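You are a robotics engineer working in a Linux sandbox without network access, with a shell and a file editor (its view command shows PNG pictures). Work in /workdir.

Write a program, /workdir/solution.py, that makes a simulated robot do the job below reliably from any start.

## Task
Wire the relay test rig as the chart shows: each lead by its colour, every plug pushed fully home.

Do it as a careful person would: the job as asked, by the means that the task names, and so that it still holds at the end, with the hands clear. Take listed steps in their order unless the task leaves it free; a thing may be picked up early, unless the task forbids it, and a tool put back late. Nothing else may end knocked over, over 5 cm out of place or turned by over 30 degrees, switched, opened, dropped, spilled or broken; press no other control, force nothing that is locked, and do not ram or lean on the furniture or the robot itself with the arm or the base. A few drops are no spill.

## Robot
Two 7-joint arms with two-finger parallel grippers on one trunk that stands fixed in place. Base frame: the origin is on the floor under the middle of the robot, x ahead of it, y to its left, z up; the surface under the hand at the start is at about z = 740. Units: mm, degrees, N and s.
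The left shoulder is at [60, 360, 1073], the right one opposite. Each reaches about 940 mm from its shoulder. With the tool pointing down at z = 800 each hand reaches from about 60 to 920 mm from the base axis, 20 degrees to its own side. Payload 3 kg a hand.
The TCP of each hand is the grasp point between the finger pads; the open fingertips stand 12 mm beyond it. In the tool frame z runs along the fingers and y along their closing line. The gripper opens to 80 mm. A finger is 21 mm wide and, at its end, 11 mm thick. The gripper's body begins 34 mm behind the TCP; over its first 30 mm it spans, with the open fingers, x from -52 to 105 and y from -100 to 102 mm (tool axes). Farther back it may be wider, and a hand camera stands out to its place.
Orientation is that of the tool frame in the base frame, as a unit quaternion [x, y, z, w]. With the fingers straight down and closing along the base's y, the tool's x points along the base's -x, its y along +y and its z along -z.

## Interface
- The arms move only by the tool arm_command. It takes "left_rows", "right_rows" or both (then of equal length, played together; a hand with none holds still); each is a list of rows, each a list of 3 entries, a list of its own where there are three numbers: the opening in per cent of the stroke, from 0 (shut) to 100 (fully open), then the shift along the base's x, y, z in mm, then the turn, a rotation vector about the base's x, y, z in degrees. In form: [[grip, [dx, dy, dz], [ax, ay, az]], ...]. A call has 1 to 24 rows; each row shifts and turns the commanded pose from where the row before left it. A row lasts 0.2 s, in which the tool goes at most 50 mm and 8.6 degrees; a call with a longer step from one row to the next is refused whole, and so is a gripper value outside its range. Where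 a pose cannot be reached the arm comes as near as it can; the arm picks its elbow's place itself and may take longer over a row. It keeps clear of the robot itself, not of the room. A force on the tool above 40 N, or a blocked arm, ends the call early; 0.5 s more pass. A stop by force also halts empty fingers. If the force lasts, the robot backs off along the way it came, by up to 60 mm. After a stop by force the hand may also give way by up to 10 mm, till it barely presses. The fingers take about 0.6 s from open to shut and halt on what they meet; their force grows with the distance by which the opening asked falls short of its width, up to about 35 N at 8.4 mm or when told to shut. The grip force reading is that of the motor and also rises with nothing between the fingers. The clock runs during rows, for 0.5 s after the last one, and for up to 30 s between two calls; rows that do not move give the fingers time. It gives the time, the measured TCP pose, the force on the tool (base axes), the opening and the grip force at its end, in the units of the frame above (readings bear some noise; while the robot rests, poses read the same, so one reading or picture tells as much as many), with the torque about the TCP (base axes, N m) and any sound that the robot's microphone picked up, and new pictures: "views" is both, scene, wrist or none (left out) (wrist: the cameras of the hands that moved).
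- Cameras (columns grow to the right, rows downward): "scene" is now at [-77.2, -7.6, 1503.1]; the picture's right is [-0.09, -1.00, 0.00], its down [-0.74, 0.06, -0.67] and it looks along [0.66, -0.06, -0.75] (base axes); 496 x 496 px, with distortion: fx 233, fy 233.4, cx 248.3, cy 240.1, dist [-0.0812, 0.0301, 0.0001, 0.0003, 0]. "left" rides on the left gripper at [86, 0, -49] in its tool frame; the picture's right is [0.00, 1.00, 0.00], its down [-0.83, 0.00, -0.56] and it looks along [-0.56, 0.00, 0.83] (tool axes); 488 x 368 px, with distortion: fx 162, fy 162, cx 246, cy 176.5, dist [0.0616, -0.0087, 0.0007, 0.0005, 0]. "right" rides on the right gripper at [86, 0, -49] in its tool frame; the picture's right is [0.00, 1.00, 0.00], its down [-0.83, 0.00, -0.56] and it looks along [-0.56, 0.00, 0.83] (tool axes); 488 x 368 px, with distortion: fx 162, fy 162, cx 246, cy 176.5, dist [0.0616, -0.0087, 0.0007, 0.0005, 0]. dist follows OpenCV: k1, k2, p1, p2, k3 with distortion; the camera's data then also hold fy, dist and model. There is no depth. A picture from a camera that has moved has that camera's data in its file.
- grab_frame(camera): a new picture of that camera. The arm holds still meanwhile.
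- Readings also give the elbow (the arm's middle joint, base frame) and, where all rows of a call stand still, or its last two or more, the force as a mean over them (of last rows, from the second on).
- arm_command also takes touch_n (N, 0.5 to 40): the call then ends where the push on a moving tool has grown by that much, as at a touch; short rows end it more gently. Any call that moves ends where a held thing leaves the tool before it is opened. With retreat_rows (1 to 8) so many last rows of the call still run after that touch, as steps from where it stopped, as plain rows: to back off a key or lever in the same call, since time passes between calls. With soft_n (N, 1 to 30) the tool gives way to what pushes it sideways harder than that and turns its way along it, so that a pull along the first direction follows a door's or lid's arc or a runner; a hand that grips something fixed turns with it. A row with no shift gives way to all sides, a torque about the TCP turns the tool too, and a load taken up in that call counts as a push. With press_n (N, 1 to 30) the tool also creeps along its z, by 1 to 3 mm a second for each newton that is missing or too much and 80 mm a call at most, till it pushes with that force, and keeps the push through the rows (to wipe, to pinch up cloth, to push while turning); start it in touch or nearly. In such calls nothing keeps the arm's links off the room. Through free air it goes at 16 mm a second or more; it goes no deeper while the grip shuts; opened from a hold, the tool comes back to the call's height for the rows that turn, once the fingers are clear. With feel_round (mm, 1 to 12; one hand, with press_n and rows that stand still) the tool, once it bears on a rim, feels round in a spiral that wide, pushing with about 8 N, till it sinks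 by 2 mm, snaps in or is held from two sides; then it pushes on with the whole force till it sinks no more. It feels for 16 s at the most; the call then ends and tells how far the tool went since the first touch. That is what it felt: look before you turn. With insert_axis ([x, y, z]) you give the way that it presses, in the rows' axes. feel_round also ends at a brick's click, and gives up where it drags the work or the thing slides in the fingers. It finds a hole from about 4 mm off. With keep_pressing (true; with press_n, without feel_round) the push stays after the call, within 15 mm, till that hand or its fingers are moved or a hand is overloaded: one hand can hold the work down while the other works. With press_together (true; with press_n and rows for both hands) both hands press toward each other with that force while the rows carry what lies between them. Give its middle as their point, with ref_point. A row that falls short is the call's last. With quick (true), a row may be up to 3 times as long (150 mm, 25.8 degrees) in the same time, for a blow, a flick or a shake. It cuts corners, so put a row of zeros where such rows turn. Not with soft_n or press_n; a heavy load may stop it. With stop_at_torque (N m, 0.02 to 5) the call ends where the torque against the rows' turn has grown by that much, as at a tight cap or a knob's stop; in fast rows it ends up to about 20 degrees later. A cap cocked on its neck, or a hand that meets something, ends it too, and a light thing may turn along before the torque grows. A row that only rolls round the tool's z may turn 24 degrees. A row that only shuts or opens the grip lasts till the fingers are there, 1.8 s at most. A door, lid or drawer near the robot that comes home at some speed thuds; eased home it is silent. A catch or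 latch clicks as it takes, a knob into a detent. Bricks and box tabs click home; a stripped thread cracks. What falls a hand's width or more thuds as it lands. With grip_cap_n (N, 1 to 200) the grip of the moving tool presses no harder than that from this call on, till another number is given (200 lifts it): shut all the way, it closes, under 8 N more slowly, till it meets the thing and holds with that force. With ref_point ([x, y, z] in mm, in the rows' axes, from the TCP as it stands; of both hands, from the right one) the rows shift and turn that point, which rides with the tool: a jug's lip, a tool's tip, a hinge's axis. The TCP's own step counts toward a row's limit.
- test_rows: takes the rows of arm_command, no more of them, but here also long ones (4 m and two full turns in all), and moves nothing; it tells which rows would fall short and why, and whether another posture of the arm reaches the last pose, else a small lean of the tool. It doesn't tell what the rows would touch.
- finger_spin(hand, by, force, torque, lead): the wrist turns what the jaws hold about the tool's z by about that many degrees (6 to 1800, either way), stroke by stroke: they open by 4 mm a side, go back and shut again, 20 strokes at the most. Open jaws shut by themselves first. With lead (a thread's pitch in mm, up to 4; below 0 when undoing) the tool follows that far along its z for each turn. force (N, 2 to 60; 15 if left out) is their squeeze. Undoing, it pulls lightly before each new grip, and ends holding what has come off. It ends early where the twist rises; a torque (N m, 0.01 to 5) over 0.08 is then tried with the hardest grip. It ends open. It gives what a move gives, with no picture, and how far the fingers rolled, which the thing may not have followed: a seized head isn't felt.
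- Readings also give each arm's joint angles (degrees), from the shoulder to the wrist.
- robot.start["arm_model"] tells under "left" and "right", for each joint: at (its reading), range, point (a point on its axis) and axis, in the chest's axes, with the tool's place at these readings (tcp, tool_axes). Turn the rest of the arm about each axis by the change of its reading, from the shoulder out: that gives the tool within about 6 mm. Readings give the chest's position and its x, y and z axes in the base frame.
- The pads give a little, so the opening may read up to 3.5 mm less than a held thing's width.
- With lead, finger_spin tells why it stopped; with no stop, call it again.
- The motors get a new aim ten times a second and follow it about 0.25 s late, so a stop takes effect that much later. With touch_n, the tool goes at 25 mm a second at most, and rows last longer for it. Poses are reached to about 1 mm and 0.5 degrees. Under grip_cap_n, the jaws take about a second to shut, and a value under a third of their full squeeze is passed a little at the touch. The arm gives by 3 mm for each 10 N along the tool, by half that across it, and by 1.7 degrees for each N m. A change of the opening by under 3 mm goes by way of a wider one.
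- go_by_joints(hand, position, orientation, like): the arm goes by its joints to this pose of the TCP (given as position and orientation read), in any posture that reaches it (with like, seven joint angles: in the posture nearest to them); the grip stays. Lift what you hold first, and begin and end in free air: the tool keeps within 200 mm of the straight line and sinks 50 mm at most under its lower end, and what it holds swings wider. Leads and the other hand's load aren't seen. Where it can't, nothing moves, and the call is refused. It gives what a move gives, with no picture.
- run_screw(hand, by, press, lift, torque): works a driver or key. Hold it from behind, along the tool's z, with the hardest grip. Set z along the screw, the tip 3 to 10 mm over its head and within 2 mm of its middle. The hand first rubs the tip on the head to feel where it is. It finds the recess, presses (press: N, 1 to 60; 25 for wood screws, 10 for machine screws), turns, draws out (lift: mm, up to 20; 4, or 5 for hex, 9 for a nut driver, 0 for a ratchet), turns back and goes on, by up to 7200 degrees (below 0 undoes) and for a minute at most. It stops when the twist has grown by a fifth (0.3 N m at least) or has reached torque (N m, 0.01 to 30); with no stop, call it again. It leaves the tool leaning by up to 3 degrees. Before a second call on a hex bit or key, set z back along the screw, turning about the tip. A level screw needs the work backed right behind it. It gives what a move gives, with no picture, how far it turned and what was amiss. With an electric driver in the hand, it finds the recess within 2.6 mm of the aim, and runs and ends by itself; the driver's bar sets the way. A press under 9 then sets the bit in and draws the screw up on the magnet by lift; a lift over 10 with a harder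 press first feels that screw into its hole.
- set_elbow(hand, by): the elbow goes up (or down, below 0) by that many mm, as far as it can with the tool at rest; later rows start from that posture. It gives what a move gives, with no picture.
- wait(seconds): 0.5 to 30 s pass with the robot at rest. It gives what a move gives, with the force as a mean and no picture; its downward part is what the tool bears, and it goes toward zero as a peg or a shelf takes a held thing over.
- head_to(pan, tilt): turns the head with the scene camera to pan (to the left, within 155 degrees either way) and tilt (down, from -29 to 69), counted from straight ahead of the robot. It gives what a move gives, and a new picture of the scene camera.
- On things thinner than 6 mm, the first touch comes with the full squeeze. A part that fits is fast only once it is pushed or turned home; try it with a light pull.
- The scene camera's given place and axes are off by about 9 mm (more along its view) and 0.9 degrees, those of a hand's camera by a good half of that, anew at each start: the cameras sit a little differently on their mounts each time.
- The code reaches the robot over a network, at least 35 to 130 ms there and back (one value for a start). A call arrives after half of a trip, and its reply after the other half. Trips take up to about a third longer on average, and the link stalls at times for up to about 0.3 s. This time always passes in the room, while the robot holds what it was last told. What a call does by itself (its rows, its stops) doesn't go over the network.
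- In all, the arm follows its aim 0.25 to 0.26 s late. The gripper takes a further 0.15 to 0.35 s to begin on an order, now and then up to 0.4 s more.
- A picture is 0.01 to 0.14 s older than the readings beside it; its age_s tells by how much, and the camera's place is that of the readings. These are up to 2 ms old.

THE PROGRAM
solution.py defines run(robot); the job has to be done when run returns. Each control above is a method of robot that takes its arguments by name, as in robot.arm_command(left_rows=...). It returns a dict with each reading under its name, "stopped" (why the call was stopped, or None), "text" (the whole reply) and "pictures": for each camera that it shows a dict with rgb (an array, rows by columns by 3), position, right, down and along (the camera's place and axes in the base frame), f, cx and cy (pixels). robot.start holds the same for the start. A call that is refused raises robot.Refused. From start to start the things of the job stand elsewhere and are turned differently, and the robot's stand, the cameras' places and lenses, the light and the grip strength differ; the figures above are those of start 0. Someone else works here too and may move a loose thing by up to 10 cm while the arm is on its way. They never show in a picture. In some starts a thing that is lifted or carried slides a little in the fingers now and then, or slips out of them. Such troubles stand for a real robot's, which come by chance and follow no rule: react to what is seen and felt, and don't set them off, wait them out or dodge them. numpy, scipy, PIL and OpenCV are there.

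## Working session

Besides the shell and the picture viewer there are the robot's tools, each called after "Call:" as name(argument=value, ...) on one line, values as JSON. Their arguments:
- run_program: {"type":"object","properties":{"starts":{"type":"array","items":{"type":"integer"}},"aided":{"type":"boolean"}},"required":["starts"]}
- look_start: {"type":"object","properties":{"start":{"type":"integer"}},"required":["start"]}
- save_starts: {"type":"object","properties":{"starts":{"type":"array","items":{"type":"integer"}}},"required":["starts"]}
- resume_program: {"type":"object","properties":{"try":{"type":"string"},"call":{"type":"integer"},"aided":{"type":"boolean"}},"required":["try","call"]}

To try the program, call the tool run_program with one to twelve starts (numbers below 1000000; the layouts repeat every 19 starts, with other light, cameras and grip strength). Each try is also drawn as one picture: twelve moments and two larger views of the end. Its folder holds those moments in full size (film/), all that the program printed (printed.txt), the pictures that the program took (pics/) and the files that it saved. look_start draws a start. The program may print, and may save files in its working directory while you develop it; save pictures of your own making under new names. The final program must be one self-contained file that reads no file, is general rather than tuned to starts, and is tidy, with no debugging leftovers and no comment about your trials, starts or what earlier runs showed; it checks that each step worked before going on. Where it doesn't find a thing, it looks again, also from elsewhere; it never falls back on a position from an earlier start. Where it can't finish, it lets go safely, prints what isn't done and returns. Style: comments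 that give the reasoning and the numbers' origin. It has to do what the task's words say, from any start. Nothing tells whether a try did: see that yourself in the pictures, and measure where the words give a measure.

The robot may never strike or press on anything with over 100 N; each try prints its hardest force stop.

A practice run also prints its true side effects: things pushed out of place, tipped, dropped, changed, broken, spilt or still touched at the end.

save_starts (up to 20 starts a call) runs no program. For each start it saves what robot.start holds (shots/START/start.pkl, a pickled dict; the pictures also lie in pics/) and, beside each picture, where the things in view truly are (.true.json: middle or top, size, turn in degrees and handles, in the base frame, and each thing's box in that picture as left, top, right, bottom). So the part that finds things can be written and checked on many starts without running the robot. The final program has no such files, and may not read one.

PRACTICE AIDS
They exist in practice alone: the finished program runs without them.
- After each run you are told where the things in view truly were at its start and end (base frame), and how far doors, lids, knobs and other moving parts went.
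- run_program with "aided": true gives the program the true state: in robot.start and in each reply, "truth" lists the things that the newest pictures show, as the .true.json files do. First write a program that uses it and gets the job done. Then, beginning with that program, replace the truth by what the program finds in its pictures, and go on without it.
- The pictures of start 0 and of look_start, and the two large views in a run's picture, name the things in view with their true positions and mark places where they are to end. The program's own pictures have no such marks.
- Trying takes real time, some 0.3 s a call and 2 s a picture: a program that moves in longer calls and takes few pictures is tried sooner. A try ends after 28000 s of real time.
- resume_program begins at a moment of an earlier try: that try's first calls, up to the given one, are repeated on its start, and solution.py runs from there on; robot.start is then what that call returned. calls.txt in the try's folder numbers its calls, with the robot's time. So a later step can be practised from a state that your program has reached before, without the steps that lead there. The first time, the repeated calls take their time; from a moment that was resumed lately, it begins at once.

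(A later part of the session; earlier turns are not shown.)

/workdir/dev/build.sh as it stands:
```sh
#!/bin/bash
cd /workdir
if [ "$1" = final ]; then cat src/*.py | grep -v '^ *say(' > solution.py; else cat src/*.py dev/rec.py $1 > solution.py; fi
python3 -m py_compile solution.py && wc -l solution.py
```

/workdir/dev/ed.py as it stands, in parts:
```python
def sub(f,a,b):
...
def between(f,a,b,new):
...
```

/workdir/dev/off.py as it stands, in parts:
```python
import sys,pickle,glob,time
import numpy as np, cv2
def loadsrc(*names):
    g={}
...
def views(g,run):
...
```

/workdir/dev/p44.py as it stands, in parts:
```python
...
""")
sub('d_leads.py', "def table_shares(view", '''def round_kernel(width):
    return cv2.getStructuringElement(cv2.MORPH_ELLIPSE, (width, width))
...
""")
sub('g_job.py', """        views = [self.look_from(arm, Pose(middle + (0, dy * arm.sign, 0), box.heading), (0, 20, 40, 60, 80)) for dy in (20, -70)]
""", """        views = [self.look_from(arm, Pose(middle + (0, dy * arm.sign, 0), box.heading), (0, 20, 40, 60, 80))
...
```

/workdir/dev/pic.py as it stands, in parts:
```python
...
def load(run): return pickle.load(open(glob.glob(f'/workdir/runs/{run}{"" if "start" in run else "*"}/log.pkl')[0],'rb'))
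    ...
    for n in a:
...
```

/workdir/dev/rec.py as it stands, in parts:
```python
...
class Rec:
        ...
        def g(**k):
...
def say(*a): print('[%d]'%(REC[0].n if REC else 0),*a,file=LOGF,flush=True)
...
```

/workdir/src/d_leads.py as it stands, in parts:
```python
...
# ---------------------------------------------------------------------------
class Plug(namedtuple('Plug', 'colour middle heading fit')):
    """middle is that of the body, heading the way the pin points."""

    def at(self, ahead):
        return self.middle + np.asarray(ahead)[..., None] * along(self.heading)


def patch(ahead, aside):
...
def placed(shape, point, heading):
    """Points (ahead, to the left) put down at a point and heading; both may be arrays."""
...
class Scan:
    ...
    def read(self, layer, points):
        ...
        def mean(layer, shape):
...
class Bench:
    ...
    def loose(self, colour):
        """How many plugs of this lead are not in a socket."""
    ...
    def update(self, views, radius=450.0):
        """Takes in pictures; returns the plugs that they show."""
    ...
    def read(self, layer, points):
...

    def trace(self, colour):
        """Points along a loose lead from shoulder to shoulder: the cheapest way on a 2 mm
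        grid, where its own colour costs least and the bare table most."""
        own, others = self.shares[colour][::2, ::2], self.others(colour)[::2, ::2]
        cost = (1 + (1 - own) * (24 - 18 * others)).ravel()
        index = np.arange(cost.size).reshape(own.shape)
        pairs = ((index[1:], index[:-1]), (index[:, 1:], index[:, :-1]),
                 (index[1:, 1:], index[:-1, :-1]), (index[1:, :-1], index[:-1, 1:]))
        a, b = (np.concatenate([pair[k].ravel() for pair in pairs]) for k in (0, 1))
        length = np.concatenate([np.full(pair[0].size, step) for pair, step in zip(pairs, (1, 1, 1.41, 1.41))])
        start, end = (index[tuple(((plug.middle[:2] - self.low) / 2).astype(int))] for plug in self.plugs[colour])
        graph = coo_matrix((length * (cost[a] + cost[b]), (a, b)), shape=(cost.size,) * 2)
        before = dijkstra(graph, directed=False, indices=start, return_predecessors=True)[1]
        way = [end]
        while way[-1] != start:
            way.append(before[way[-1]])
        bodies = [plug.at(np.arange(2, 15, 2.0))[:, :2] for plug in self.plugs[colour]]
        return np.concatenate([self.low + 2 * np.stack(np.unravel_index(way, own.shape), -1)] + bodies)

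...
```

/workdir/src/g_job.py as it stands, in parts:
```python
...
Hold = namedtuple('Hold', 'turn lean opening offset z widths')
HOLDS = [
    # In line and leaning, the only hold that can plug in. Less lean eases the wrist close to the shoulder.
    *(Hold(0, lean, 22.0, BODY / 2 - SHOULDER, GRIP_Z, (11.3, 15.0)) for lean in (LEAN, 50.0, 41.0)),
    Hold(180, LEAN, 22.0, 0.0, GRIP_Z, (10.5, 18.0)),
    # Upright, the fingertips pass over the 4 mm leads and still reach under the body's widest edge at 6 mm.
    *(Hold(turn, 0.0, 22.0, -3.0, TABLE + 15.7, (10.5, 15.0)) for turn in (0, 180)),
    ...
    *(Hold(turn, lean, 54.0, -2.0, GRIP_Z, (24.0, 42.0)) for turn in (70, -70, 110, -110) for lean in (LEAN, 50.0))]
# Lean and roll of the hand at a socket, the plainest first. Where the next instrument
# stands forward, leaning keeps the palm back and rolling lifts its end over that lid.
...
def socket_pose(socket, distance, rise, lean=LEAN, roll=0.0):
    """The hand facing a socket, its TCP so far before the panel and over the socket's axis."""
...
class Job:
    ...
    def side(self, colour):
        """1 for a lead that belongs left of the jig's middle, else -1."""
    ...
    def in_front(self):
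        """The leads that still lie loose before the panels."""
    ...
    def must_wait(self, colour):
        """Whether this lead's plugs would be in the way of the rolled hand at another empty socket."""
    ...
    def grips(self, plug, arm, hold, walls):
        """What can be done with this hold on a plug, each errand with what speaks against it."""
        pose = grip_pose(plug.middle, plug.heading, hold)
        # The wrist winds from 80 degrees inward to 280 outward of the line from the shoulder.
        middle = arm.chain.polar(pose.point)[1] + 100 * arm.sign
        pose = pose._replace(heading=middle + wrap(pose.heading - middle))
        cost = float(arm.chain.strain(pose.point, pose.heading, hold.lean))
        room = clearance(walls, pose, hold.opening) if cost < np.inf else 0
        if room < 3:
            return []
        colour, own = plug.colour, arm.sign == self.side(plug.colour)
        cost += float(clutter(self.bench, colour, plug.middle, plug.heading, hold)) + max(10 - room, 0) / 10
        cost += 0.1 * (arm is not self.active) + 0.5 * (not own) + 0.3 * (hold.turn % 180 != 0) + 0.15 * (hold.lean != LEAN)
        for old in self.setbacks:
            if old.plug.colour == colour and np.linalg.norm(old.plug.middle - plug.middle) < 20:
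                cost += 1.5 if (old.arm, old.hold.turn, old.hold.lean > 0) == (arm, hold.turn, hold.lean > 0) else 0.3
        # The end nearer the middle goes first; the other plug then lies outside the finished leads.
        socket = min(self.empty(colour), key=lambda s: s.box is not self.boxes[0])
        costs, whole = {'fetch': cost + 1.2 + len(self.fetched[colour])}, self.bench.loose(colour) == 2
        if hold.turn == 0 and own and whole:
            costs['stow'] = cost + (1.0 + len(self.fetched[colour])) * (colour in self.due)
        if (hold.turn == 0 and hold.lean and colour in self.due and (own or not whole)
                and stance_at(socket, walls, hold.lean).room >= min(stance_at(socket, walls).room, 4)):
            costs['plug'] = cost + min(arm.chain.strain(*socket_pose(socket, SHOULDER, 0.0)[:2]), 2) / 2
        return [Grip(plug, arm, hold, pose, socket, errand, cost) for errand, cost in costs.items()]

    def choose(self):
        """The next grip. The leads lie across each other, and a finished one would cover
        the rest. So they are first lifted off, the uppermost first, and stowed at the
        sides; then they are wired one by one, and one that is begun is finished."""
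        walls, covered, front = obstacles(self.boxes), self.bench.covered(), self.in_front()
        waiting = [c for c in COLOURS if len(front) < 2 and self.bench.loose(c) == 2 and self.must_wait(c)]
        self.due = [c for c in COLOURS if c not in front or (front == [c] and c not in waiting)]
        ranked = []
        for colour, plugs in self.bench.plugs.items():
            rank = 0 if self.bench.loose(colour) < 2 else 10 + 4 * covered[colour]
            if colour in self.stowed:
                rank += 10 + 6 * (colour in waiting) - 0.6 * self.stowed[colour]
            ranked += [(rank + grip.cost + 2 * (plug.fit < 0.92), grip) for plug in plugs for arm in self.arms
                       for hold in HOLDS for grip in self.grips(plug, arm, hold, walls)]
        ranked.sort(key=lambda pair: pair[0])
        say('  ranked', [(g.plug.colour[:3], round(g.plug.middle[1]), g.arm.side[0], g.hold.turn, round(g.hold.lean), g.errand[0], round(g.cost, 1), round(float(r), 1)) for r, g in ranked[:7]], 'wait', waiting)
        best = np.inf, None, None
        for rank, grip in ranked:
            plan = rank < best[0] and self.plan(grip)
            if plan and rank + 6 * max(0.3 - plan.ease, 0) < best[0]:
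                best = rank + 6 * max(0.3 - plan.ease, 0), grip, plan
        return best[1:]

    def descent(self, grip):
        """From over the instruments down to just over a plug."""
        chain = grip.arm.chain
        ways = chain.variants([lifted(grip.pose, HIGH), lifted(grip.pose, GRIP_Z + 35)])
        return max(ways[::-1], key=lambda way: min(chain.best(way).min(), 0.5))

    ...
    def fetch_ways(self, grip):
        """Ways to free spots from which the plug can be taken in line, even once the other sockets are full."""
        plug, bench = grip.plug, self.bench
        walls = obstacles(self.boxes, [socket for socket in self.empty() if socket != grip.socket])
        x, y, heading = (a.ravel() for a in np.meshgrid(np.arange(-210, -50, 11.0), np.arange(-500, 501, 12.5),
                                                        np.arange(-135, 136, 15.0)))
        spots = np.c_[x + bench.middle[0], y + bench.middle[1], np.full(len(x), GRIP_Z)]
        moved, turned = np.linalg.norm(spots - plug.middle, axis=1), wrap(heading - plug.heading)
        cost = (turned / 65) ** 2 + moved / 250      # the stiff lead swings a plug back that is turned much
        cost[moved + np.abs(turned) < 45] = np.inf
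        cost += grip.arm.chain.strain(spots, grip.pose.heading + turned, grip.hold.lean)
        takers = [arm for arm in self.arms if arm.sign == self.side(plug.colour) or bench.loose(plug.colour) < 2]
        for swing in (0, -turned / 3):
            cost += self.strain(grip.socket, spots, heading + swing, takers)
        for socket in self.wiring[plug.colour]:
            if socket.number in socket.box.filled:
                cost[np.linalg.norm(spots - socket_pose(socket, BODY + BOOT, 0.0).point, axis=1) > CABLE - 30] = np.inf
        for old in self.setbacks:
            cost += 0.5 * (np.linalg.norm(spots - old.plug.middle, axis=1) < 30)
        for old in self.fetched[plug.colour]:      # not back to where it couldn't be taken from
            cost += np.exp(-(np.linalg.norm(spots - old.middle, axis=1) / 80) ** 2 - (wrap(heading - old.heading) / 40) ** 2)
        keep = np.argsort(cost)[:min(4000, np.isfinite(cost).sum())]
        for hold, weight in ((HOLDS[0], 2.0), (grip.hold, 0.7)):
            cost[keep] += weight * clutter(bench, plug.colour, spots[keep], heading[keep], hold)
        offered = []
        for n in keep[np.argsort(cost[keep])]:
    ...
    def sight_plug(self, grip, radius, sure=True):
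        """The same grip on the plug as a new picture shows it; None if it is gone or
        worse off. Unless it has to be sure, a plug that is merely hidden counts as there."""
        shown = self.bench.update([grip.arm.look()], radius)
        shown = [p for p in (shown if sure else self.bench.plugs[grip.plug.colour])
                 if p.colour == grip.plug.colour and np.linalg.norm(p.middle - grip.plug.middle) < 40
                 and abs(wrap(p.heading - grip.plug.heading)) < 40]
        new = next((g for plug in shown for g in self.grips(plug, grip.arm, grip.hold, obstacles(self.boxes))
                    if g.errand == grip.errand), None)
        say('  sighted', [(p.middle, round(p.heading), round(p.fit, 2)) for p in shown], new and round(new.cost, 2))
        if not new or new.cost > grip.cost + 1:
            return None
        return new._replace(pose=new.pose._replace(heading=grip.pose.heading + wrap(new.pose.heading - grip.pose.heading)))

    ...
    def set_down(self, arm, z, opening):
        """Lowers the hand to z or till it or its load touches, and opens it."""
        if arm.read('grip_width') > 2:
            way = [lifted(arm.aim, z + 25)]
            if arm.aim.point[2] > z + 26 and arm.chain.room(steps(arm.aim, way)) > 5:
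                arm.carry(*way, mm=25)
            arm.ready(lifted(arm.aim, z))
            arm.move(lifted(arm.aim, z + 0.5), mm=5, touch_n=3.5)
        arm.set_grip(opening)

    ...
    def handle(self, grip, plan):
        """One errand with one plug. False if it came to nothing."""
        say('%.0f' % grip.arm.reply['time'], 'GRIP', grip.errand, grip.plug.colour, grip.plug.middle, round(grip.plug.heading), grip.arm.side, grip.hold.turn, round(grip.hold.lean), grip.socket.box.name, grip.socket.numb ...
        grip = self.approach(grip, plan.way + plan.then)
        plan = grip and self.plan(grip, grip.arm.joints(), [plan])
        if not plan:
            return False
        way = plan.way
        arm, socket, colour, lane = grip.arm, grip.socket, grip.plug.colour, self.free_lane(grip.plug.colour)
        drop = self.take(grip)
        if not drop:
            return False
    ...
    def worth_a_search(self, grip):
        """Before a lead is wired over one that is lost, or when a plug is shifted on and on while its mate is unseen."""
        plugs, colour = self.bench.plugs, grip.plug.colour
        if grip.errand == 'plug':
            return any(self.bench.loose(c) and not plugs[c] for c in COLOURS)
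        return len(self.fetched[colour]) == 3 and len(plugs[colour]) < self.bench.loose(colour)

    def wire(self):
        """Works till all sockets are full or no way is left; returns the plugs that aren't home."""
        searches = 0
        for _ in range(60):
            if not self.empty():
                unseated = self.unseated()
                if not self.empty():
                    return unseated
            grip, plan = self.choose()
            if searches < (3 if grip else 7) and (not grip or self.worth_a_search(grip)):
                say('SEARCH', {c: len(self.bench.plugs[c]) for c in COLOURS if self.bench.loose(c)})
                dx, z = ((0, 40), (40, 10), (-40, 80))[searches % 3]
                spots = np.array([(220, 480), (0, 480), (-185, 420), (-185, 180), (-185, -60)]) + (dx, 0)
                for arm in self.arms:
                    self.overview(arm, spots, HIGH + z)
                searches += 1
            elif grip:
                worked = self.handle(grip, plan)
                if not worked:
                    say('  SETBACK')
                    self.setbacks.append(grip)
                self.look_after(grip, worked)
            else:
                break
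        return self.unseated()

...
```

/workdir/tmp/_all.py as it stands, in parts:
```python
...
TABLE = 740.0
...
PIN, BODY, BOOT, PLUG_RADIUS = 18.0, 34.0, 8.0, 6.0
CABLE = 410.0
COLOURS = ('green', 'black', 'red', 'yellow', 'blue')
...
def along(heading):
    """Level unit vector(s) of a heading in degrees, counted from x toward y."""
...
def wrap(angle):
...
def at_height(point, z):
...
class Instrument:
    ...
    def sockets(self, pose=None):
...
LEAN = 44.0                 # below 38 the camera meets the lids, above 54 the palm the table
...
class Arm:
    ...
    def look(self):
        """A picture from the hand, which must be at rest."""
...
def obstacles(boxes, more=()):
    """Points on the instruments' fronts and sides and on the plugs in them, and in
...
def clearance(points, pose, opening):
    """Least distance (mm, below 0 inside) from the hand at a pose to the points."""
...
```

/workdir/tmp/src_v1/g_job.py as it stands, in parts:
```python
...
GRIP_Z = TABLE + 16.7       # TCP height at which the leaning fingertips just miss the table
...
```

```bash
cd /workdir; for d in runs/035*; do echo $d $(grep -c GRIP $d/q.txt) SB $(grep -c SETBACK $d/q.txt) unw $(grep -c unwind $d/q.txt) reloc $(grep -c relocate $d/q.txt) nolook $(grep -c 'no look' $d/q.txt) search $(grep -c SEARCH $d/q.txt) thud $(grep -c thud $d/q.txt) $(grep survey $d/q.txt | cut -c1-24); done; dev/sum.sh runs/035_start279 130; grep -E 'ranked|black|SEARCH' runs/035_start279/q.txt | cut -c1-260 | head -50
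```

```text
runs/035_start266 16 SB 0 unw 0 reloc 0 nolook 0 search 0 thud 0 [44] survey [22, 20] [[5
runs/035_start267 16 SB 0 unw 0 reloc 0 nolook 0 search 0 thud 0 [45] survey [22, 20] [[5
runs/035_start268 16 SB 0 unw 0 reloc 0 nolook 0 search 0 thud 0 [45] survey [24, 24] [[5
runs/035_start270 15 SB 0 unw 0 reloc 0 nolook 0 search 0 thud 0 [44] survey [24, 22] [[5
runs/035_start271 16 SB 0 unw 0 reloc 0 nolook 0 search 0 thud 0 [44] survey [23, 24] [[5
runs/035_start272 16 SB 0 unw 0 reloc 0 nolook 0 search 0 thud 0 [45] survey [23, 21] [[5
runs/035_start273 17 SB 1 unw 0 reloc 0 nolook 0 search 0 thud 0 [46] survey [25, 28] [[5
runs/035_start276 17 SB 1 unw 0 reloc 0 nolook 0 search 0 thud 0 [44] survey [20, 20] [[5
runs/035_start278 16 SB 0 unw 0 reloc 0 nolook 0 search 0 thud 0 [46] survey [25, 25] [[5
runs/035_start279 15 SB 2 unw 1 reloc 0 nolook 10 search 7 thud 0 [44] survey [26, 24] [[5
runs/035_start281 16 SB 0 unw 0 reloc 0 nolook 0 search 0 thud 0 [44] survey [23, 21] [[5
runs/035_start284 18 SB 0 unw 0 reloc 0 nolook 0 search 0 thud 0 [44] survey [26, 26] [[5

[60] stow red [483 242] 93 L 0 44 jig 1
[114] stow yellow [ 625 -228] -88 R 0 44 jig 4
[169] fetch green [ 580 -303] -94 L -70 44 jig 0
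[209] stow green [ 551 -220] -80 L 0 44 jig 0
[262] stow blue [542 -99] -102 R 0 44 jig 5
[317] fetch black [ 700 -197] -85 L -70 50 jig 2 SB
[340] plug green [490 187] -159 L 0 41 jig 0 IN True 
[395] plug green [528 325] 60 L 0 44 supply 0 IN True 
[428] plug blue [ 548 -476] -123 R 0 41 jig 5 IN True 
[485] plug blue [ 531 -423] -56 R 0 44 meter 1 IN True 
[515] fetch black [ 474 -633] -179 R -70 44 jig 2 SB
[531] plug red [544 451] 143 L 0 44 jig 1 IN True 
[588] plug red [543 350] 65 L 0 44 supply 2 IN True 
[618] plug yellow [ 559 -524] -133 R 0 44 jig 4 IN True 
[672] plug yellow [ 536 -402] -63 R 0 44 meter 2 IN True 
[704] SEARCH {'black': 2}
[735] SEARCH {'black': 2}
[767] SEARCH {'black': 2}
[822] SEARCH {'black': 2}
[854] SEARCH {'black': 2}
[886] SEARCH {'black': 2}
[940] SEARCH {'black': 2}
[60] {'green': [('supply', 0), ('jig', 0)], 'black': [('supply', 1), ('jig', 2)], 'red': [('supply', 2), ('jig', 1)], 'yellow': [('jig', 4), ('meter', 2)], 'blue': [('jig', 5), ('meter', 1)]}
[60]   ranked [('red', 243, 'l', 0, 44, 's', 0.1, 10.1), ('red', 243, 'l', 0, 50, 's', 0.2, 10.2), ('red', 243, 'l', 0, 41, 's', 0.2, 10.2), ('red', 243, 'l', 0, 0, 's', 0.2, 10.2), ('red', -213, 'l', 0, 0, 's', 0.3, 10.3), ('red', -213, 'l', 0, 44, 's', 0.6, 
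[114]   ranked [('yel', -228, 'r', 0, 44, 's', 0.6, 10.6), ('yel', -228, 'r', 0, 50, 's', 0.8, 10.8), ('yel', -228, 'r', 0, 41, 's', 0.8, 10.8), ('gre', -304, 'l', -70, 44, 'f', 1.5, 11.5), ('yel', -228, 'r', -70, 44, 'f', 1.6, 11.6), ('yel', -228, 'r', -110, 
[169]   ranked [('gre', -303, 'l', -70, 44, 'f', 1.6, 11.6), ('gre', 152, 'l', 0, 0, 's', 1.6, 11.6), ('gre', -303, 'r', 0, 44, 'f', 1.7, 11.7), ('gre', -303, 'r', 180, 44, 'f', 1.7, 11.7), ('gre', -303, 'l', -70, 50, 'f', 1.8, 11.8), ('gre', -303, 'r', 0, 50,
[209]   ranked [('gre', -221, 'l', 0, 44, 's', 0.0, 10.0), ('gre', -221, 'l', 0, 0, 's', 0.2, 10.2), ('gre', -221, 'l', 0, 50, 's', 0.2, 10.2), ('gre', -221, 'l', 0, 41, 's', 0.2, 10.2), ('blu', -99, 'r', 0, 0, 's', 0.8, 10.8), ('blu', 347, 'l', 180, 44, 'f', 
[262]   ranked [('blu', -99, 'r', 0, 44, 's', 0.2, 10.2), ('blu', -99, 'r', 0, 50, 's', 0.3, 10.3), ('blu', -99, 'r', 0, 41, 's', 0.3, 10.3), ('blu', -99, 'r', 0, 0, 's', 0.3, 10.3), ('blu', -99, 'r', 0, 44, 'f', 1.4, 11.4), ('blu', -99, 'r', 180, 44, 'f', 1.4
[317]   ranked [('bla', -197, 'l', -70, 50, 'f', 2.4, 12.4), ('bla', -197, 'r', -70, 50, 'f', 2.8, 12.8), ('bla', 247, 'l', 110, 50, 'f', 5.9, 15.9), ('bla', 247, 'l', 70, 50, 'f', 6.3, 16.3), ('bla', 247, 'r', 70, 50, 'f', 6.9, 16.9), ('blu', -478, 'r', 0, 41
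[317]   way fetch black left [7.1] (array([ 586. , -203.9,  756.7]), -5.0, 50.0)
[317] 476 GRIP fetch black [ 700.1 -197.   746. ] -85 left -70 50 jig 2
[340]   ranked [('gre', 188, 'l', 0, 41, 'p', 0.4, 19.8), ('red', 451, 'l', 0, 44, 'p', 0.0, 20.0), ('blu', -477, 'r', 0, 41, 'p', 0.7, 20.1), ('red', 451, 'l', 0, 41, 'p', 0.2, 20.1), ('blu', -477, 'r', 0, 44, 'p', 0.9, 20.3), ('blu', -477, 'r', 0, 0, 's', 1.
[395]   ranked [('gre', 325, 'l', 0, 44, 'p', 0.0, 0.0), ('gre', 325, 'l', 0, 50, 'p', 0.2, 0.2), ('gre', 325, 'l', 0, 41, 'p', 0.2, 0.2), ('gre', 325, 'l', 0, 44, 'f', 1.2, 1.2), ('gre', 325, 'l', 180, 44, 'f', 1.2, 1.2), ('gre', 325, 'l', 0, 50, 'f', 1.4, 1.
[428]   ranked [('blu', -476, 'r', 0, 41, 'p', 0.8, 20.2), ('blu', -476, 'r', 0, 44, 'p', 0.9, 20.3), ('blu', -476, 'r', 0, 0, 's', 1.4, 20.8), ('red', 452, 'l', 0, 44, 'p', 0.9, 20.9), ('blu', -476, 'r', 180, 44, 'f', 1.5, 20.9), ('blu', -476, 'r', 0, 0, 'f',
[485]   ranked [('blu', -424, 'r', 0, 44, 'p', 0.6, 0.6), ('blu', -424, 'r', 0, 50, 'p', 0.7, 0.7), ('blu', -424, 'r', 0, 41, 'p', 0.7, 0.7), ('blu', -424, 'r', 0, 0, 'f', 1.5, 1.5), ('blu', -424, 'r', 180, 0, 'f', 1.5, 1.5), ('blu', -424, 'r', 180, 44, 'f', 1
[515]   ranked [('bla', -633, 'r', -70, 44, 'f', 2.1, 16.1), ('bla', -633, 'r', 110, 44, 'f', 2.1, 16.1), ('bla', -633, 'r', 0, 0, 'f', 2.2, 16.2), ('bla', -633, 'r', 180, 0, 'f', 2.2, 16.2), ('bla', -633, 'r', 70, 44, 'f', 2.2, 16.2), ('bla', -633, 'r', -110,
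[515]   way fetch black right [8.5] (array([ 521.9, -116.9,  756.7]), -65.0, 44.0)
[515] 915 GRIP fetch black [ 474.4 -633.4  746. ] -179 right -70 44 jig 2
[531]   ranked [('red', 452, 'l', 0, 44, 'p', 0.1, 20.1), ('red', 452, 'l', 0, 41, 'p', 0.2, 20.2), ('yel', -528, 'r', 0, 44, 'p', 0.5, 20.5), ('yel', -528, 'r', 0, 41, 'p', 0.6, 20.6), ('red', 452, 'l', 0, 44, 's', 1.1, 21.1), ('red', 452, 'l', 0, 41, 's', 1.
[588]   ranked [('red', 351, 'l', 0, 44, 'p', 0.0, 0.0), ('red', 351, 'l', 0, 50, 'p', 0.2, 0.1), ('red', 351, 'l', 0, 41, 'p', 0.2, 0.1), ('red', 351, 'r', 0, 44, 'p', 1.1, 1.1), ('red', 351, 'l', 0, 44, 'f', 1.2, 1.2), ('red', 351, 'l', 180, 44, 'f', 1.2, 1.
[618]   ranked [('yel', -524, 'r', 0, 44, 'p', 1.0, 21.0), ('yel', -524, 'r', 0, 41, 'p', 1.2, 21.2), ('yel', -524, 'r', 0, 0, 's', 1.5, 21.5), ('yel', -524, 'r', 0, 0, 'f', 1.7, 21.7), ('yel', -524, 'r', 180, 0, 'f', 1.9, 21.9), ('yel', -524, 'r', -70, 44, 'f
[672]   ranked [('yel', -403, 'r', 0, 44, 'p', 0.1, 0.1), ('yel', -403, 'r', 0, 50, 'p', 0.3, 0.3), ('yel', -403, 'r', 0, 41, 'p', 0.3, 0.3), ('yel', -403, 'r', 180, 44, 'f', 1.3, 1.3), ('yel', -403, 'r', 0, 44, 'f', 1.3, 1.3), ('yel', -403, 'r', 0, 0, 'f', 1.
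[704]   ranked [] wait []
[704] SEARCH {'black': 2}
[735]   ranked [] wait []
[735] SEARCH {'black': 2}
[767]   ranked [] wait []
[767] SEARCH {'black': 2}
[822]   ranked [] wait []
[822] SEARCH {'black': 2}
[854]   ranked [] wait []
[854] SEARCH {'black': 2}
[886]   ranked [] wait []
[886] SEARCH {'black': 2}
[940]   ranked [] wait []
[940] SEARCH {'black': 2}
[972]   ranked [] wait []
```

```bash
cd /workdir; dev/q 035_start279 317 340 'hidden|ranked' 220; grep -E 'survey' runs/035_start279/q.txt | cut -c1-420;  dev/q 035_start279 515 531 'hidden|ranked' 220; cd dev; python3 pic.py 035_start279 1.4 2 326 329 333 523
```

```text
[317] way fetch black left [7.1] (([ 586. , -203.9, 756.7]), -5.0, 50.0)
[317] 476 GRIP fetch black [ 700.1 -197. 746. ] -85 left -70 50 jig 2
[327] sighted [(([ 700.9, -198.3, 746. ]), -85, 1.2)] None
[327] SETBACK
[340] landing [515.5 374.8]
[340] way plug green left [8.2] (([630.4, 65.7, 835. ]), 4.9, 41.0)
[340] 603 GRIP plug green [490.6 187.6 746. ] -159 left 0 41 jig 0
[44] survey [26, 24] [[5, 5, 4, 4, 5, 5], [3, 3, 4], [4, 5, 3]] [array([743.7, -24.9,   5. ]), array([714.7, 203.2,   5.4]), array([ 733. , -270.9,   -1. ])] [array([ 3.2,  5.9,  9.8, -0.2,  0.2,  0. ]), array([ 3.8, -2.8,  0.6,  0.1, -0.1, -0.1])]
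[515] seat blue meter 1 -0.5
[515] IN True 
[515] way fetch black right [8.5] (([ 521.9, -116.9, 756.7]), -65.0, 44.0)
[515] 915 GRIP fetch black [ 474.4 -633.4 746. ] -179 right -70 44 jig 2
[518] sighted [] None
[518] SETBACK
[531] landing [525.5 384.5]
[531] way plug red left [10.] (([633.6, 25.4, 835. ]), 4.9, 44.0)
[531] 764 GRIP plug red [544.4 451.6 746. ] 143 left 0 44 jig 1
```

View /workdir/tmp/a.png

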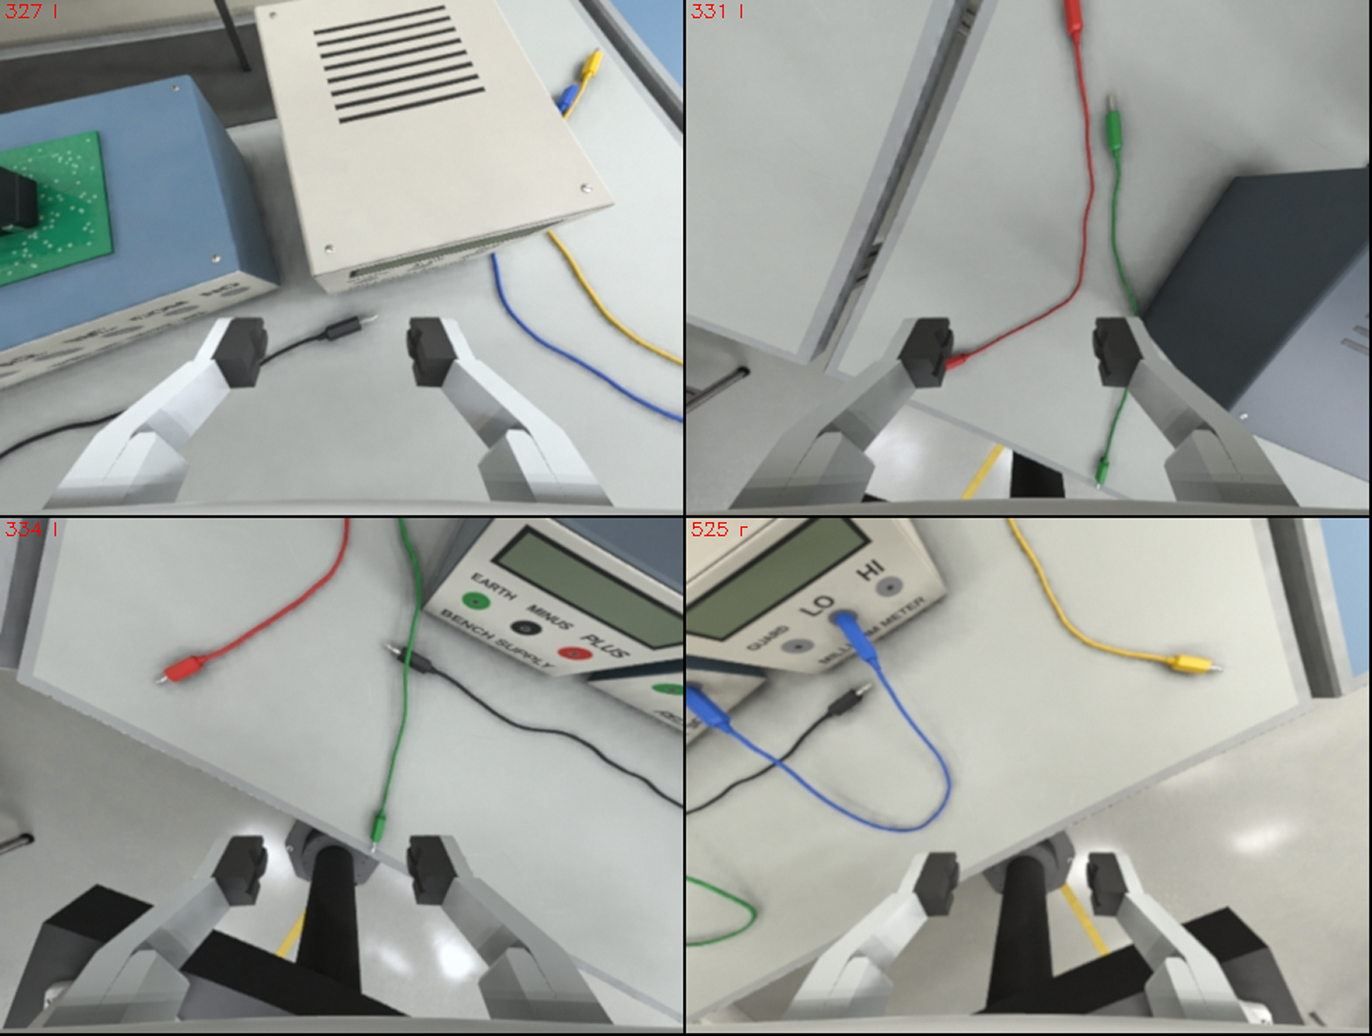

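```bash
cd /workdir; dev/q 035_start279 209 262 'ranked' 200; cd dev; python3 - <<'EOF'
from pic import load
import numpy as np
np.set_printoptions(precision=0,suppress=True,linewidth=200)
for r in load('035_start279'):
    n=r['call'][0]
    if 220<=n<=245: print(n,r['call'][1],len(r['call'][2].get('left_rows',[])),np.array(r['left_position']),round(r['time'],1),r['left_grip_width'],np.array(r['left_force']).round(1))
EOF
python3 stows.py 035 | tail -70
```

```text
[209] hidden {}
[209] way stow green left [3.6 3.6] (([910.5, 469.1, 756.7]), 10, 44.0)
[209] 370 GRIP stow green [ 551.4 -220.8 746. ] -80 left 0 44 jig 0
[212] sighted [(([ 551.8, -220. , 746. ]), -80, 1.2)] 0.0
[215] sighted [(([ 551.4, -220.4, 746. ]), -80, 1.1)] 0.1
[215] way stow green left [3.6 3.6] (([910.5, 469.1, 756.7]), 10, 44.0)
[219] down [ 0.9 -0.5 0.1] [-0.5 -0.5 -0.3]
[220] shut 12.8 42.8 [-0.2 -0.2 0.6] [ 0.8 -0.5 0. ]
[243] carried True [ -32.7 81.7 41. 56.1 -91.8 19. -127.4] 12.8
[262] hidden {'gre<blu': 8.0, 'red<gre': 31.3, 'red<yel': 1.3}
[262] way stow blue right [4.7] (([ 860.5, -530.9, 756.7]), -10, 44.0)
[262] 324 GRIP stow blue [542. -99. 746.] -102 right 0 44 jig 5
220 arm_command 2 [ 550. -209.  757.] 392.3 12.8 [-0. -0.  1.]
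221 arm_command 3 [ 549. -210.  787.] 393.4 12.8 [ 0. -0. -1.]
222 set_elbow 0 [ 550. -209.  787.] 394.6 12.8 [-0.  0.  0.]
224 arm_command 24 [ 610.  -56. 1131.] 400.0 12.8 [-1. -0.  0.]
225 arm_command 1 [ 610.  -55. 1134.] 400.7 12.8 [ 0. -1. -1.]
226 set_elbow 0 [ 610.  -56. 1133.] 401.9 12.8 [ 1.  0. -0.]
228 arm_command 8 [ 612.  -43. 1150.] 404.1 12.8 [ 1. -1. -0.]
229 arm_command 24 [ 620.  -24. 1199.] 409.6 12.8 [ 1.  0. -0.]
230 arm_command 23 [ 620.  -24. 1228.] 414.7 12.8 [-0.  0. -0.]
232 arm_command 24 [ 595.  291. 1230.] 420.3 12.8 [-0.  0. -1.]
233 arm_command 1 [ 595.  293. 1229.] 421.0 12.8 [0. 1. 0.]
235 arm_command 19 [ 577.  498. 1230.] 425.6 12.8 [-0. -1. -0.]
237 arm_command 10 [ 578.  499. 1196.] 428.2 12.8 [-0.  0. -0.]
239 arm_command 24 [801. 409. 988.] 433.9 12.8 [-1. -0. -0.]
240 arm_command 1 [802. 409. 987.] 434.6 12.8 [ 0. -0. -1.]
241 set_elbow 0 [802. 410. 987.] 436.3 12.8 [-1.  0.  0.]
243 arm_command 22 [909. 469. 783.] 441.3 12.8 [-0.  0. -0.]
244 arm_command 5 [910. 469. 758.] 442.9 12.8 [ 0. -1.  1.]
245 arm_command 2 [910. 469. 758.] 444.2 21.8 [-1. -1.  1.]
035_start266 [581.  39.]
   red 44 end [310. 535.] 35.0 ->
   blu  0 end [340. 535.] 35.0 ->
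   gre  0 end [270. 500.] 10.0 ->
   bla 44 end [340. 465.] 10.0 ->
035_start267 [650. -22.]
   red 44 end [270. 535.] 35.0 ->
   gre 44 end [260. 500.] 10.0 ->
   yel 44 end [240. 535.] 35.0 ->
   blu 44 end [210. 500.] 10.0 ->
   bla 50 end [270. 465.] 10.0 ->
035_start268 [675.  26.]
   blu 44 end [240. 535.] 35.0 ->
   red  0 end [230. 535.] 35.0 ->
   gre 44 end [240. 500.] 35.0 ->
   yel 44 end [250. 500.] 35.0 ->
   bla 44 end [250. 465.] 10.0 ->
035_start270 [578.  24.]
   blu  0 end [340. 535.] 35.0 ->
   yel 44 end [350. 500.] 10.0 ->
   gre 44 end [330. 535.] 35.0 ->
   red 44 end [340. 500.] 35.0 ->
035_start271 [587.  28.]
   red 44 end [320. 535.] 35.0 ->
   blu 44 end [330. 535.] 35.0 ->
   gre 44 end [330. 500.] 10.0 ->
   yel 44 end [340. 500.] 10.0 ->
035_start272 [642. -35.]
   red 44 end [280. 535.] 10.0 ->
   blu 44 end [200. 535.] 10.0 ->
   gre 44 end [270. 500.] 10.0 ->
   yel 50 end [210. 500.] 10.0 ->
   bla 44 end [270. 465.] -15.0 ->
035_start273 [ 604. -131.]
   blu 44 end [270. 535.] 35.0 ->
   red 44 end [280. 535.] 10.0 ->
   gre  0 end [290. 500.] 10.0 ->
   yel  0 end [280. 500.] 10.0 ->
   bla 44 end [330. 465.] 10.0 ->
035_start276 [592.  82.]
   gre 44 end [300. 535.] 35.0 ->
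   blu 44 end [300. 535.] -15.0 ->
   red  0 end [310. 500.] 10.0 ->
   yel 44 end [290. 500.] 10.0 ->
035_start278 [575.  20.]
   gre 44 end [340. 535.] 10.0 ->
   red 44 end [340. 500.] 35.0 ->
   blu 44 end [340. 535.] 35.0 ->
   yel 44 end [350. 500.] 35.0 ->
035_start279 [730. -31.]
   red 44 end [190. 535.] 35.0 ->
   yel 44 end [180. 535.] 35.0 ->
   gre 44 end [180. 500.] 10.0 ->
   blu 44 end [130. 500.] 10.0 ->
035_start281 [589.  33.]
   gre 44 end [300. 535.] 35.0 ->
   blu 44 end [330. 535.] 35.0 ->
   red 44 end [270. 500.] 10.0 ->
   yel 44 end [320. 500.] 10.0 ->
   bla  0 end [330. 465.] 35.0 ->
035_start284 [574.  24.]
   red 44 end [340. 535.] 10.0 ->
   gre  0 end [340. 500.] 35.0 ->
   yel 44 end [340. 535.] 10.0 ->
   blu 44 end [320. 500.] -15.0 ->
```

```bash
cd /workdir; cp -r src tmp/src_v4d; cd dev; cat > p45.py <<'EOF'
from ed import *
sub('d_leads.py', '''class Plug(namedtuple('Plug', 'colour middle heading fit')):
    """middle is that of the body, heading the way the pin points."""
''', '''class Plug(namedtuple('Plug', 'colour middle heading fit back', defaults=(0.0,))):
    """middle is that of the body, heading the way the pin points. With
    back above 0 it is a stretch of bare cable, about so far behind the plug."""
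''')
sub('d_leads.py', '''    def trace(self, colour):
''', '''    def stretches(self, colour):
        """Straight stretches of a lead's cable, 20 mm apart, each heading toward the nearest loose end."""
        own, found = self.shares[colour], []
        seeds = np.argwhere(own[::2, ::2] > 0.6) * 2 + self.low
        headings = np.arange(0, 180, 10.0)
        line, flanks = (self.read(own, placed(patch(np.arange(-16, 17, 4), aside), seeds[:, None], headings)).mean(-1)
                        for aside in ((-1, 0, 1), (-6, 6)))
        score = line - 2 * flanks
        fixed = [box.sockets()[k] for box in self.boxes for k, other in box.filled.items() if other == colour]
        while score.max(initial=0) > 0.6:
            n, k = np.unravel_index(score.argmax(), score.shape)
            score[np.linalg.norm(seeds - seeds[n], axis=1) < 20] = 0
            middle = at_height(seeds[n], TABLE + PLUG_RADIUS)
            ends = [plug.middle for plug in self.plugs[colour]]
            # A plug that doesn't show may hang over the bench's edge: it is taken to lie straight on from the socket.
            ends = ends or [socket + CABLE * (middle - socket) / np.linalg.norm(middle - socket) for socket in fixed]
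            way = min((end - middle for end in ends), key=np.linalg.norm, default=np.zeros(3))
            # Next to a socket the cable is still in the air.
            if np.linalg.norm(way) > 45 and all(np.linalg.norm(socket - middle) > 160 for socket in fixed):
                found.append(Plug(colour, middle, wrap(headings[k] + 180 * (way @ along(headings[k]) < 0)), 1.0, np.linalg.norm(way)))
        return found

    def trace(self, colour):
''')
sub('g_job.py', '''# Lean and roll of the hand at a socket''', '''# Where no plug can be taken, the lead is drawn out by its cable, with the fingertips on the table.
CABLE_HOLDS = [
    *(Hold(turn, 0.0, 22.0, 0.0, TABLE + 11.0, (0.8, 9.0)) for turn in (0, 180)),
    *(Hold(turn, LEAN, 22.0 if turn % 180 == 0 else 44.0, 0.0, GRIP_Z - 1.5, (0.8, 9.0)) for turn in range(-120, 181, 60))]
# Lean and roll of the hand at a socket''')
sub('g_job.py', """        room = clearance(walls, pose, hold.opening) if cost < np.inf else 0
        if room < 3:
            return []
""", """        room = clearance(walls, pose, hold.opening) if cost < np.inf else -np.inf
        if room < -2:      # the hand is a little slimmer than its boxes, and it feels its way down
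            return []
""")
sub('g_job.py', """plug.heading, hold)) + max(10 - room, 0) / 10
""", """plug.heading, hold)) + plug.back / 100
        cost += np.interp(room, (-2, 3, 10), (4.0, 0.7, 0.0))
""")
sub('g_job.py', """        if hold.turn == 0 and own and whole:
""", """        in_line = hold.turn == 0 and not plug.back
        if in_line and own and whole:
""")
sub('g_job.py', "        if (hold.turn == 0 and hold.lean and colour in self.due", "        if (in_line and hold.lean and colour in self.due")
between('g_job.py', "        walls, covered, front = obstacles(self.boxes)", "    def descent(self, grip):", '''        for colour in list(self.stowed):      # another lead may have dragged it back before the panels
            if any(abs(plug.middle[1] - self.bench.middle[1]) < 330 for plug in self.bench.plugs[colour]):
                del self.stowed[colour]
        walls, covered, front = obstacles(self.boxes), self.bench.covered(), self.in_front()
        waiting = [c for c in COLOURS if len(front) < 2 and self.bench.loose(c) == 2 and self.must_wait(c)]
        self.due = [c for c in COLOURS if c not in front or (front == [c] and c not in waiting)]
        ranks = {c: 0 if self.bench.loose(c) == 1 else 10 + 4 * covered[c] for c in COLOURS if self.bench.loose(c)}
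        for colour, lane in self.stowed.items():
            ranks[colour] += 20 + 6 * (colour in waiting) - 0.6 * lane
        best = np.inf, None, None
        for holds, extra in ((HOLDS, 0), (CABLE_HOLDS, 6)):
            ranked = [(rank + extra + grip.cost + 2 * (plug.fit < 0.92), grip)
                      for colour, rank in ranks.items() if rank + extra < best[0]
                      for plug in (self.bench.stretches(colour) if extra else self.bench.plugs[colour])
                      for arm in self.arms for hold in holds for grip in self.grips(plug, arm, hold, walls)]
            ranked.sort(key=lambda pair: pair[0])
            say('  ranked', [(g.plug.colour[:3], round(g.plug.middle[1]), g.arm.side[0], g.hold.turn, round(g.hold.lean), g.errand[0], round(g.cost, 1), round(float(r), 1)) for r, g in ranked[:7]], 'wait', waiting) if ranked or not extra else 0
            for rank, grip in ranked:
                plan = rank < best[0] and self.plan(grip)
                if plan and rank + 6 * max(0.3 - plan.ease, 0) < best[0]:
                    best = rank + 6 * max(0.3 - plan.ease, 0), grip, plan
        return best[1:]

''')
sub('g_job.py', """        cost[moved + np.abs(turned) < 45] = np.inf
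""", """        cost[moved + np.abs(turned) < 45] = np.inf
        if plug.back:      # far enough, and the right way, for the plug to follow
            cost += np.maximum(150 - moved, 0) / 25 + (spots - plug.middle) @ along(plug.heading) / 100
""")
sub('g_job.py', """                cost[np.linalg.norm(spots - socket_pose(socket, BODY + BOOT, 0.0).point, axis=1) > CABLE - 30] = np.inf
""", """                tail = socket_pose(socket, BODY + BOOT, 0.0).point
                cost[np.linalg.norm(spots - tail, axis=1) > CABLE - 30 - plug.back] = np.inf
""")
between('g_job.py', "        shown = self.bench.update([grip.arm.look()], radius)", "        say('  sighted'", '''        colour, walls = grip.plug.colour, obstacles(self.boxes)
        shown = self.bench.update([grip.arm.look()], radius)
        shown = self.bench.stretches(colour) if grip.plug.back else shown if sure else self.bench.plugs[colour]
        shown = [p for p in shown if p.colour == colour and np.linalg.norm(p.middle - grip.plug.middle) < 40
                 and abs(wrap(p.heading - grip.plug.heading)) < 40]
        new = min((g for plug in shown for g in self.grips(plug, grip.arm, grip.hold, walls) if g.errand == grip.errand),
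                  key=lambda g: g.cost, default=None)
''')
sub('g_job.py', "new.cost > grip.cost + 1:", "new.cost > grip.cost + 1.5:")
sub('g_job.py', """        if arm.read('grip_width') > 2:
            way = [""", """        if arm.read('grip_width') > 0.8:
            way = [""")
between('g_job.py', '        """Before a lead is wired over one', "    def wire(self):", '''        """Before a lead is wired over one that is lost; and while a plug of
        it is unseen, before a lead is taken by its cable or shifted on and on."""
        plugs, colour = self.bench.plugs, grip.plug.colour
        if grip.errand == 'plug':
            return any(self.bench.loose(c) and not plugs[c] for c in COLOURS)
        return len(plugs[colour]) < self.bench.loose(colour) and (grip.plug.back > 0 or len(self.fetched[colour]) == 3)

''')
sub('g_job.py', "grip.socket.box.name, grip.socket.number)\n        grip = self.approach", "grip.socket.box.name, grip.socket.number, 'CABLE %d' % grip.plug.back if grip.plug.back else '')\n        grip = self.approach")
EOF
python3 p45.py; cd ..; dev/build.sh; ls dev/e*.py; tail -30 dev/$(ls -t dev | grep -E '^e[0-9]+\.py' | head -1); grep -n -E '^ *(31[0-9]|32[0-9]) ' runs/035_start279/calls.txt | head; sed -n 1,5p runs/035_start279/calls.txt | cut -c1-150
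```

```text
1888 solution.py
dev/e1.py
dev/e10.py
dev/e11.py
dev/e12.py
dev/e13.py
dev/e14.py
dev/e15.py
dev/e16.py
dev/e17.py
dev/e18.py
dev/e2.py
dev/e3.py
dev/e4.py
dev/e5.py
dev/e6.py
dev/e7.py
dev/e8.py
dev/e9.py
dev/ed.py
dev/explib.py

def _run(robot):
    import re
    L,R=[Arm(robot,s) for s in ('left','right')]
    L.park(); R.park()
    def seg(p,a,b):
        t=np.clip((p-a)@(b-a)/((b-a)@(b-a)+1e-9),0,1); return np.linalg.norm(p-a-t*(b-a))
    out=[]
    for home in (L.home, Pose(np.array([450.,720,1080]),90.)):
        L.travel(home); PL=L.chain.frames(L.joints()[None])[0][0]
        say('left',L.read('position'),L.read('joint angles'),PL[[0,3,5,7]])
        for h,z in ((-25,890),(-60,890),(0,900),(30,900),(60,950),(-25,1000),(20,1000)):
            if not R.travel(Pose(np.array([480.,60,z]),float(h))): say('no',h,z); continue
            for tgt in ((250,300),(330,380),(450,420),(560,420)):
                way=steps(R.aim,[R.aim._replace(point=np.array([*tgt,z],float))],18.0)[:24]
                t=robot.test_rows(right_rows=R._rows(way,48.))['text']
                m=re.search(r'row (\d+): ([^;]*); short by ([\d.]+)',t)
                if not m: say(h,z,tgt,'free'); continue
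                q=R.joints()[None]
                for p in way[:int(m[1])]: q,e=R.chain.solve(q,[p],4)
                P,A,T=R.chain.frames(q); P=P[0]
                say(h,z,tgt,m[2][:32],m[3],p.point[:2],'e%.1f'%e[0],'sh',np.array([np.linalg.norm(P[k]-PL[0]) for k in (5,6,7)]),'fore',round(seg(PL[0],P[3],P[5])),'Lw',np.array([min(seg(P[k],PL[3],PL[5]),seg(P[k],PL[5],PL[7])) for k in (5,6,7)]))
        R.park()
310:310 553.1 s arm_command
311:311 553.8 s arm_command
312:312 554.1 s test_rows
313:313 556.4 s arm_command
314:314 557.2 s arm_command
315:315 557.4 s test_rows
316:316 559.8 s arm_command
317:317 560.5 s arm_command
318:318 569.1 s set_elbow
319:319 569.2 s test_rows
1 20.5 s test_rows
2 23.5 s arm_command
3 23.6 s test_rows
4 24.4 s arm_command
5 29.4 s go_by_joints
```

```bash
cd /workdir && ls && ls dev src && wc -l src/*.py && cat dev/build.sh
```

```text
__pycache__
dev
pics
runs
shots
solution.py
src
start0
tmp
dev:
build.sh
cam.py
ctx.py
e1.py
e10.py
e11.py
e12.py
e13.py
e14.py
e15.py
e16.py
e17.py
e18.py
e2.py
e3.py
e4.py
e5.py
e6.py
e7.py
e8.py
e9.py
ed.py
explib.py
init.py
k10.py
k11.py
k12.py
k2.py
k3.py
k4.py
k5.py
k6.py
k7.py
k8.py
k9.py
kin.py
lands.py
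lay.py
mont.py
multi.py
off.py
p40.py
p41.py
p42.py
p43.py
p44.py
p45.py
pic.py
q
rec.py
sb.sh
stows.py
sum.sh
t1.py
t10.py
t11.py
t12.py
t13.py
t13b.py
t14.py
t15.py
t16.py
t17.py
t18.py
t19.py
t2.py
t20.py
t21.py
t22.py
t23.py
t24.py
t3.py
t30.py
t31.py
t32.py
t4.py
t40.py
t41.py
t42.py
t43.py
t5.py
t6.py
t7.py
t8.py
t9.py
top.py
truth.py
zones.py

src:
a_base.py
b_rig.py
c_chart.py
d_leads.py
e_0chain.py
e_arm.py
f_hand.py
g_job.py
   156 src/a_base.py
   204 src/b_rig.py
    38 src/c_chart.py
   260 src/d_leads.py
   175 src/e_0chain.py
   237 src/e_arm.py
    50 src/f_hand.py
   735 src/g_job.py
  1855 total
#!/bin/bash
cd /workdir
if [ "$1" = final ]; then cat src/*.py | grep -v '^ *say(' > solution.py; else cat src/*.py dev/rec.py $1 > solution.py; fi
python3 -m py_compile solution.py && wc -l solution.py
```

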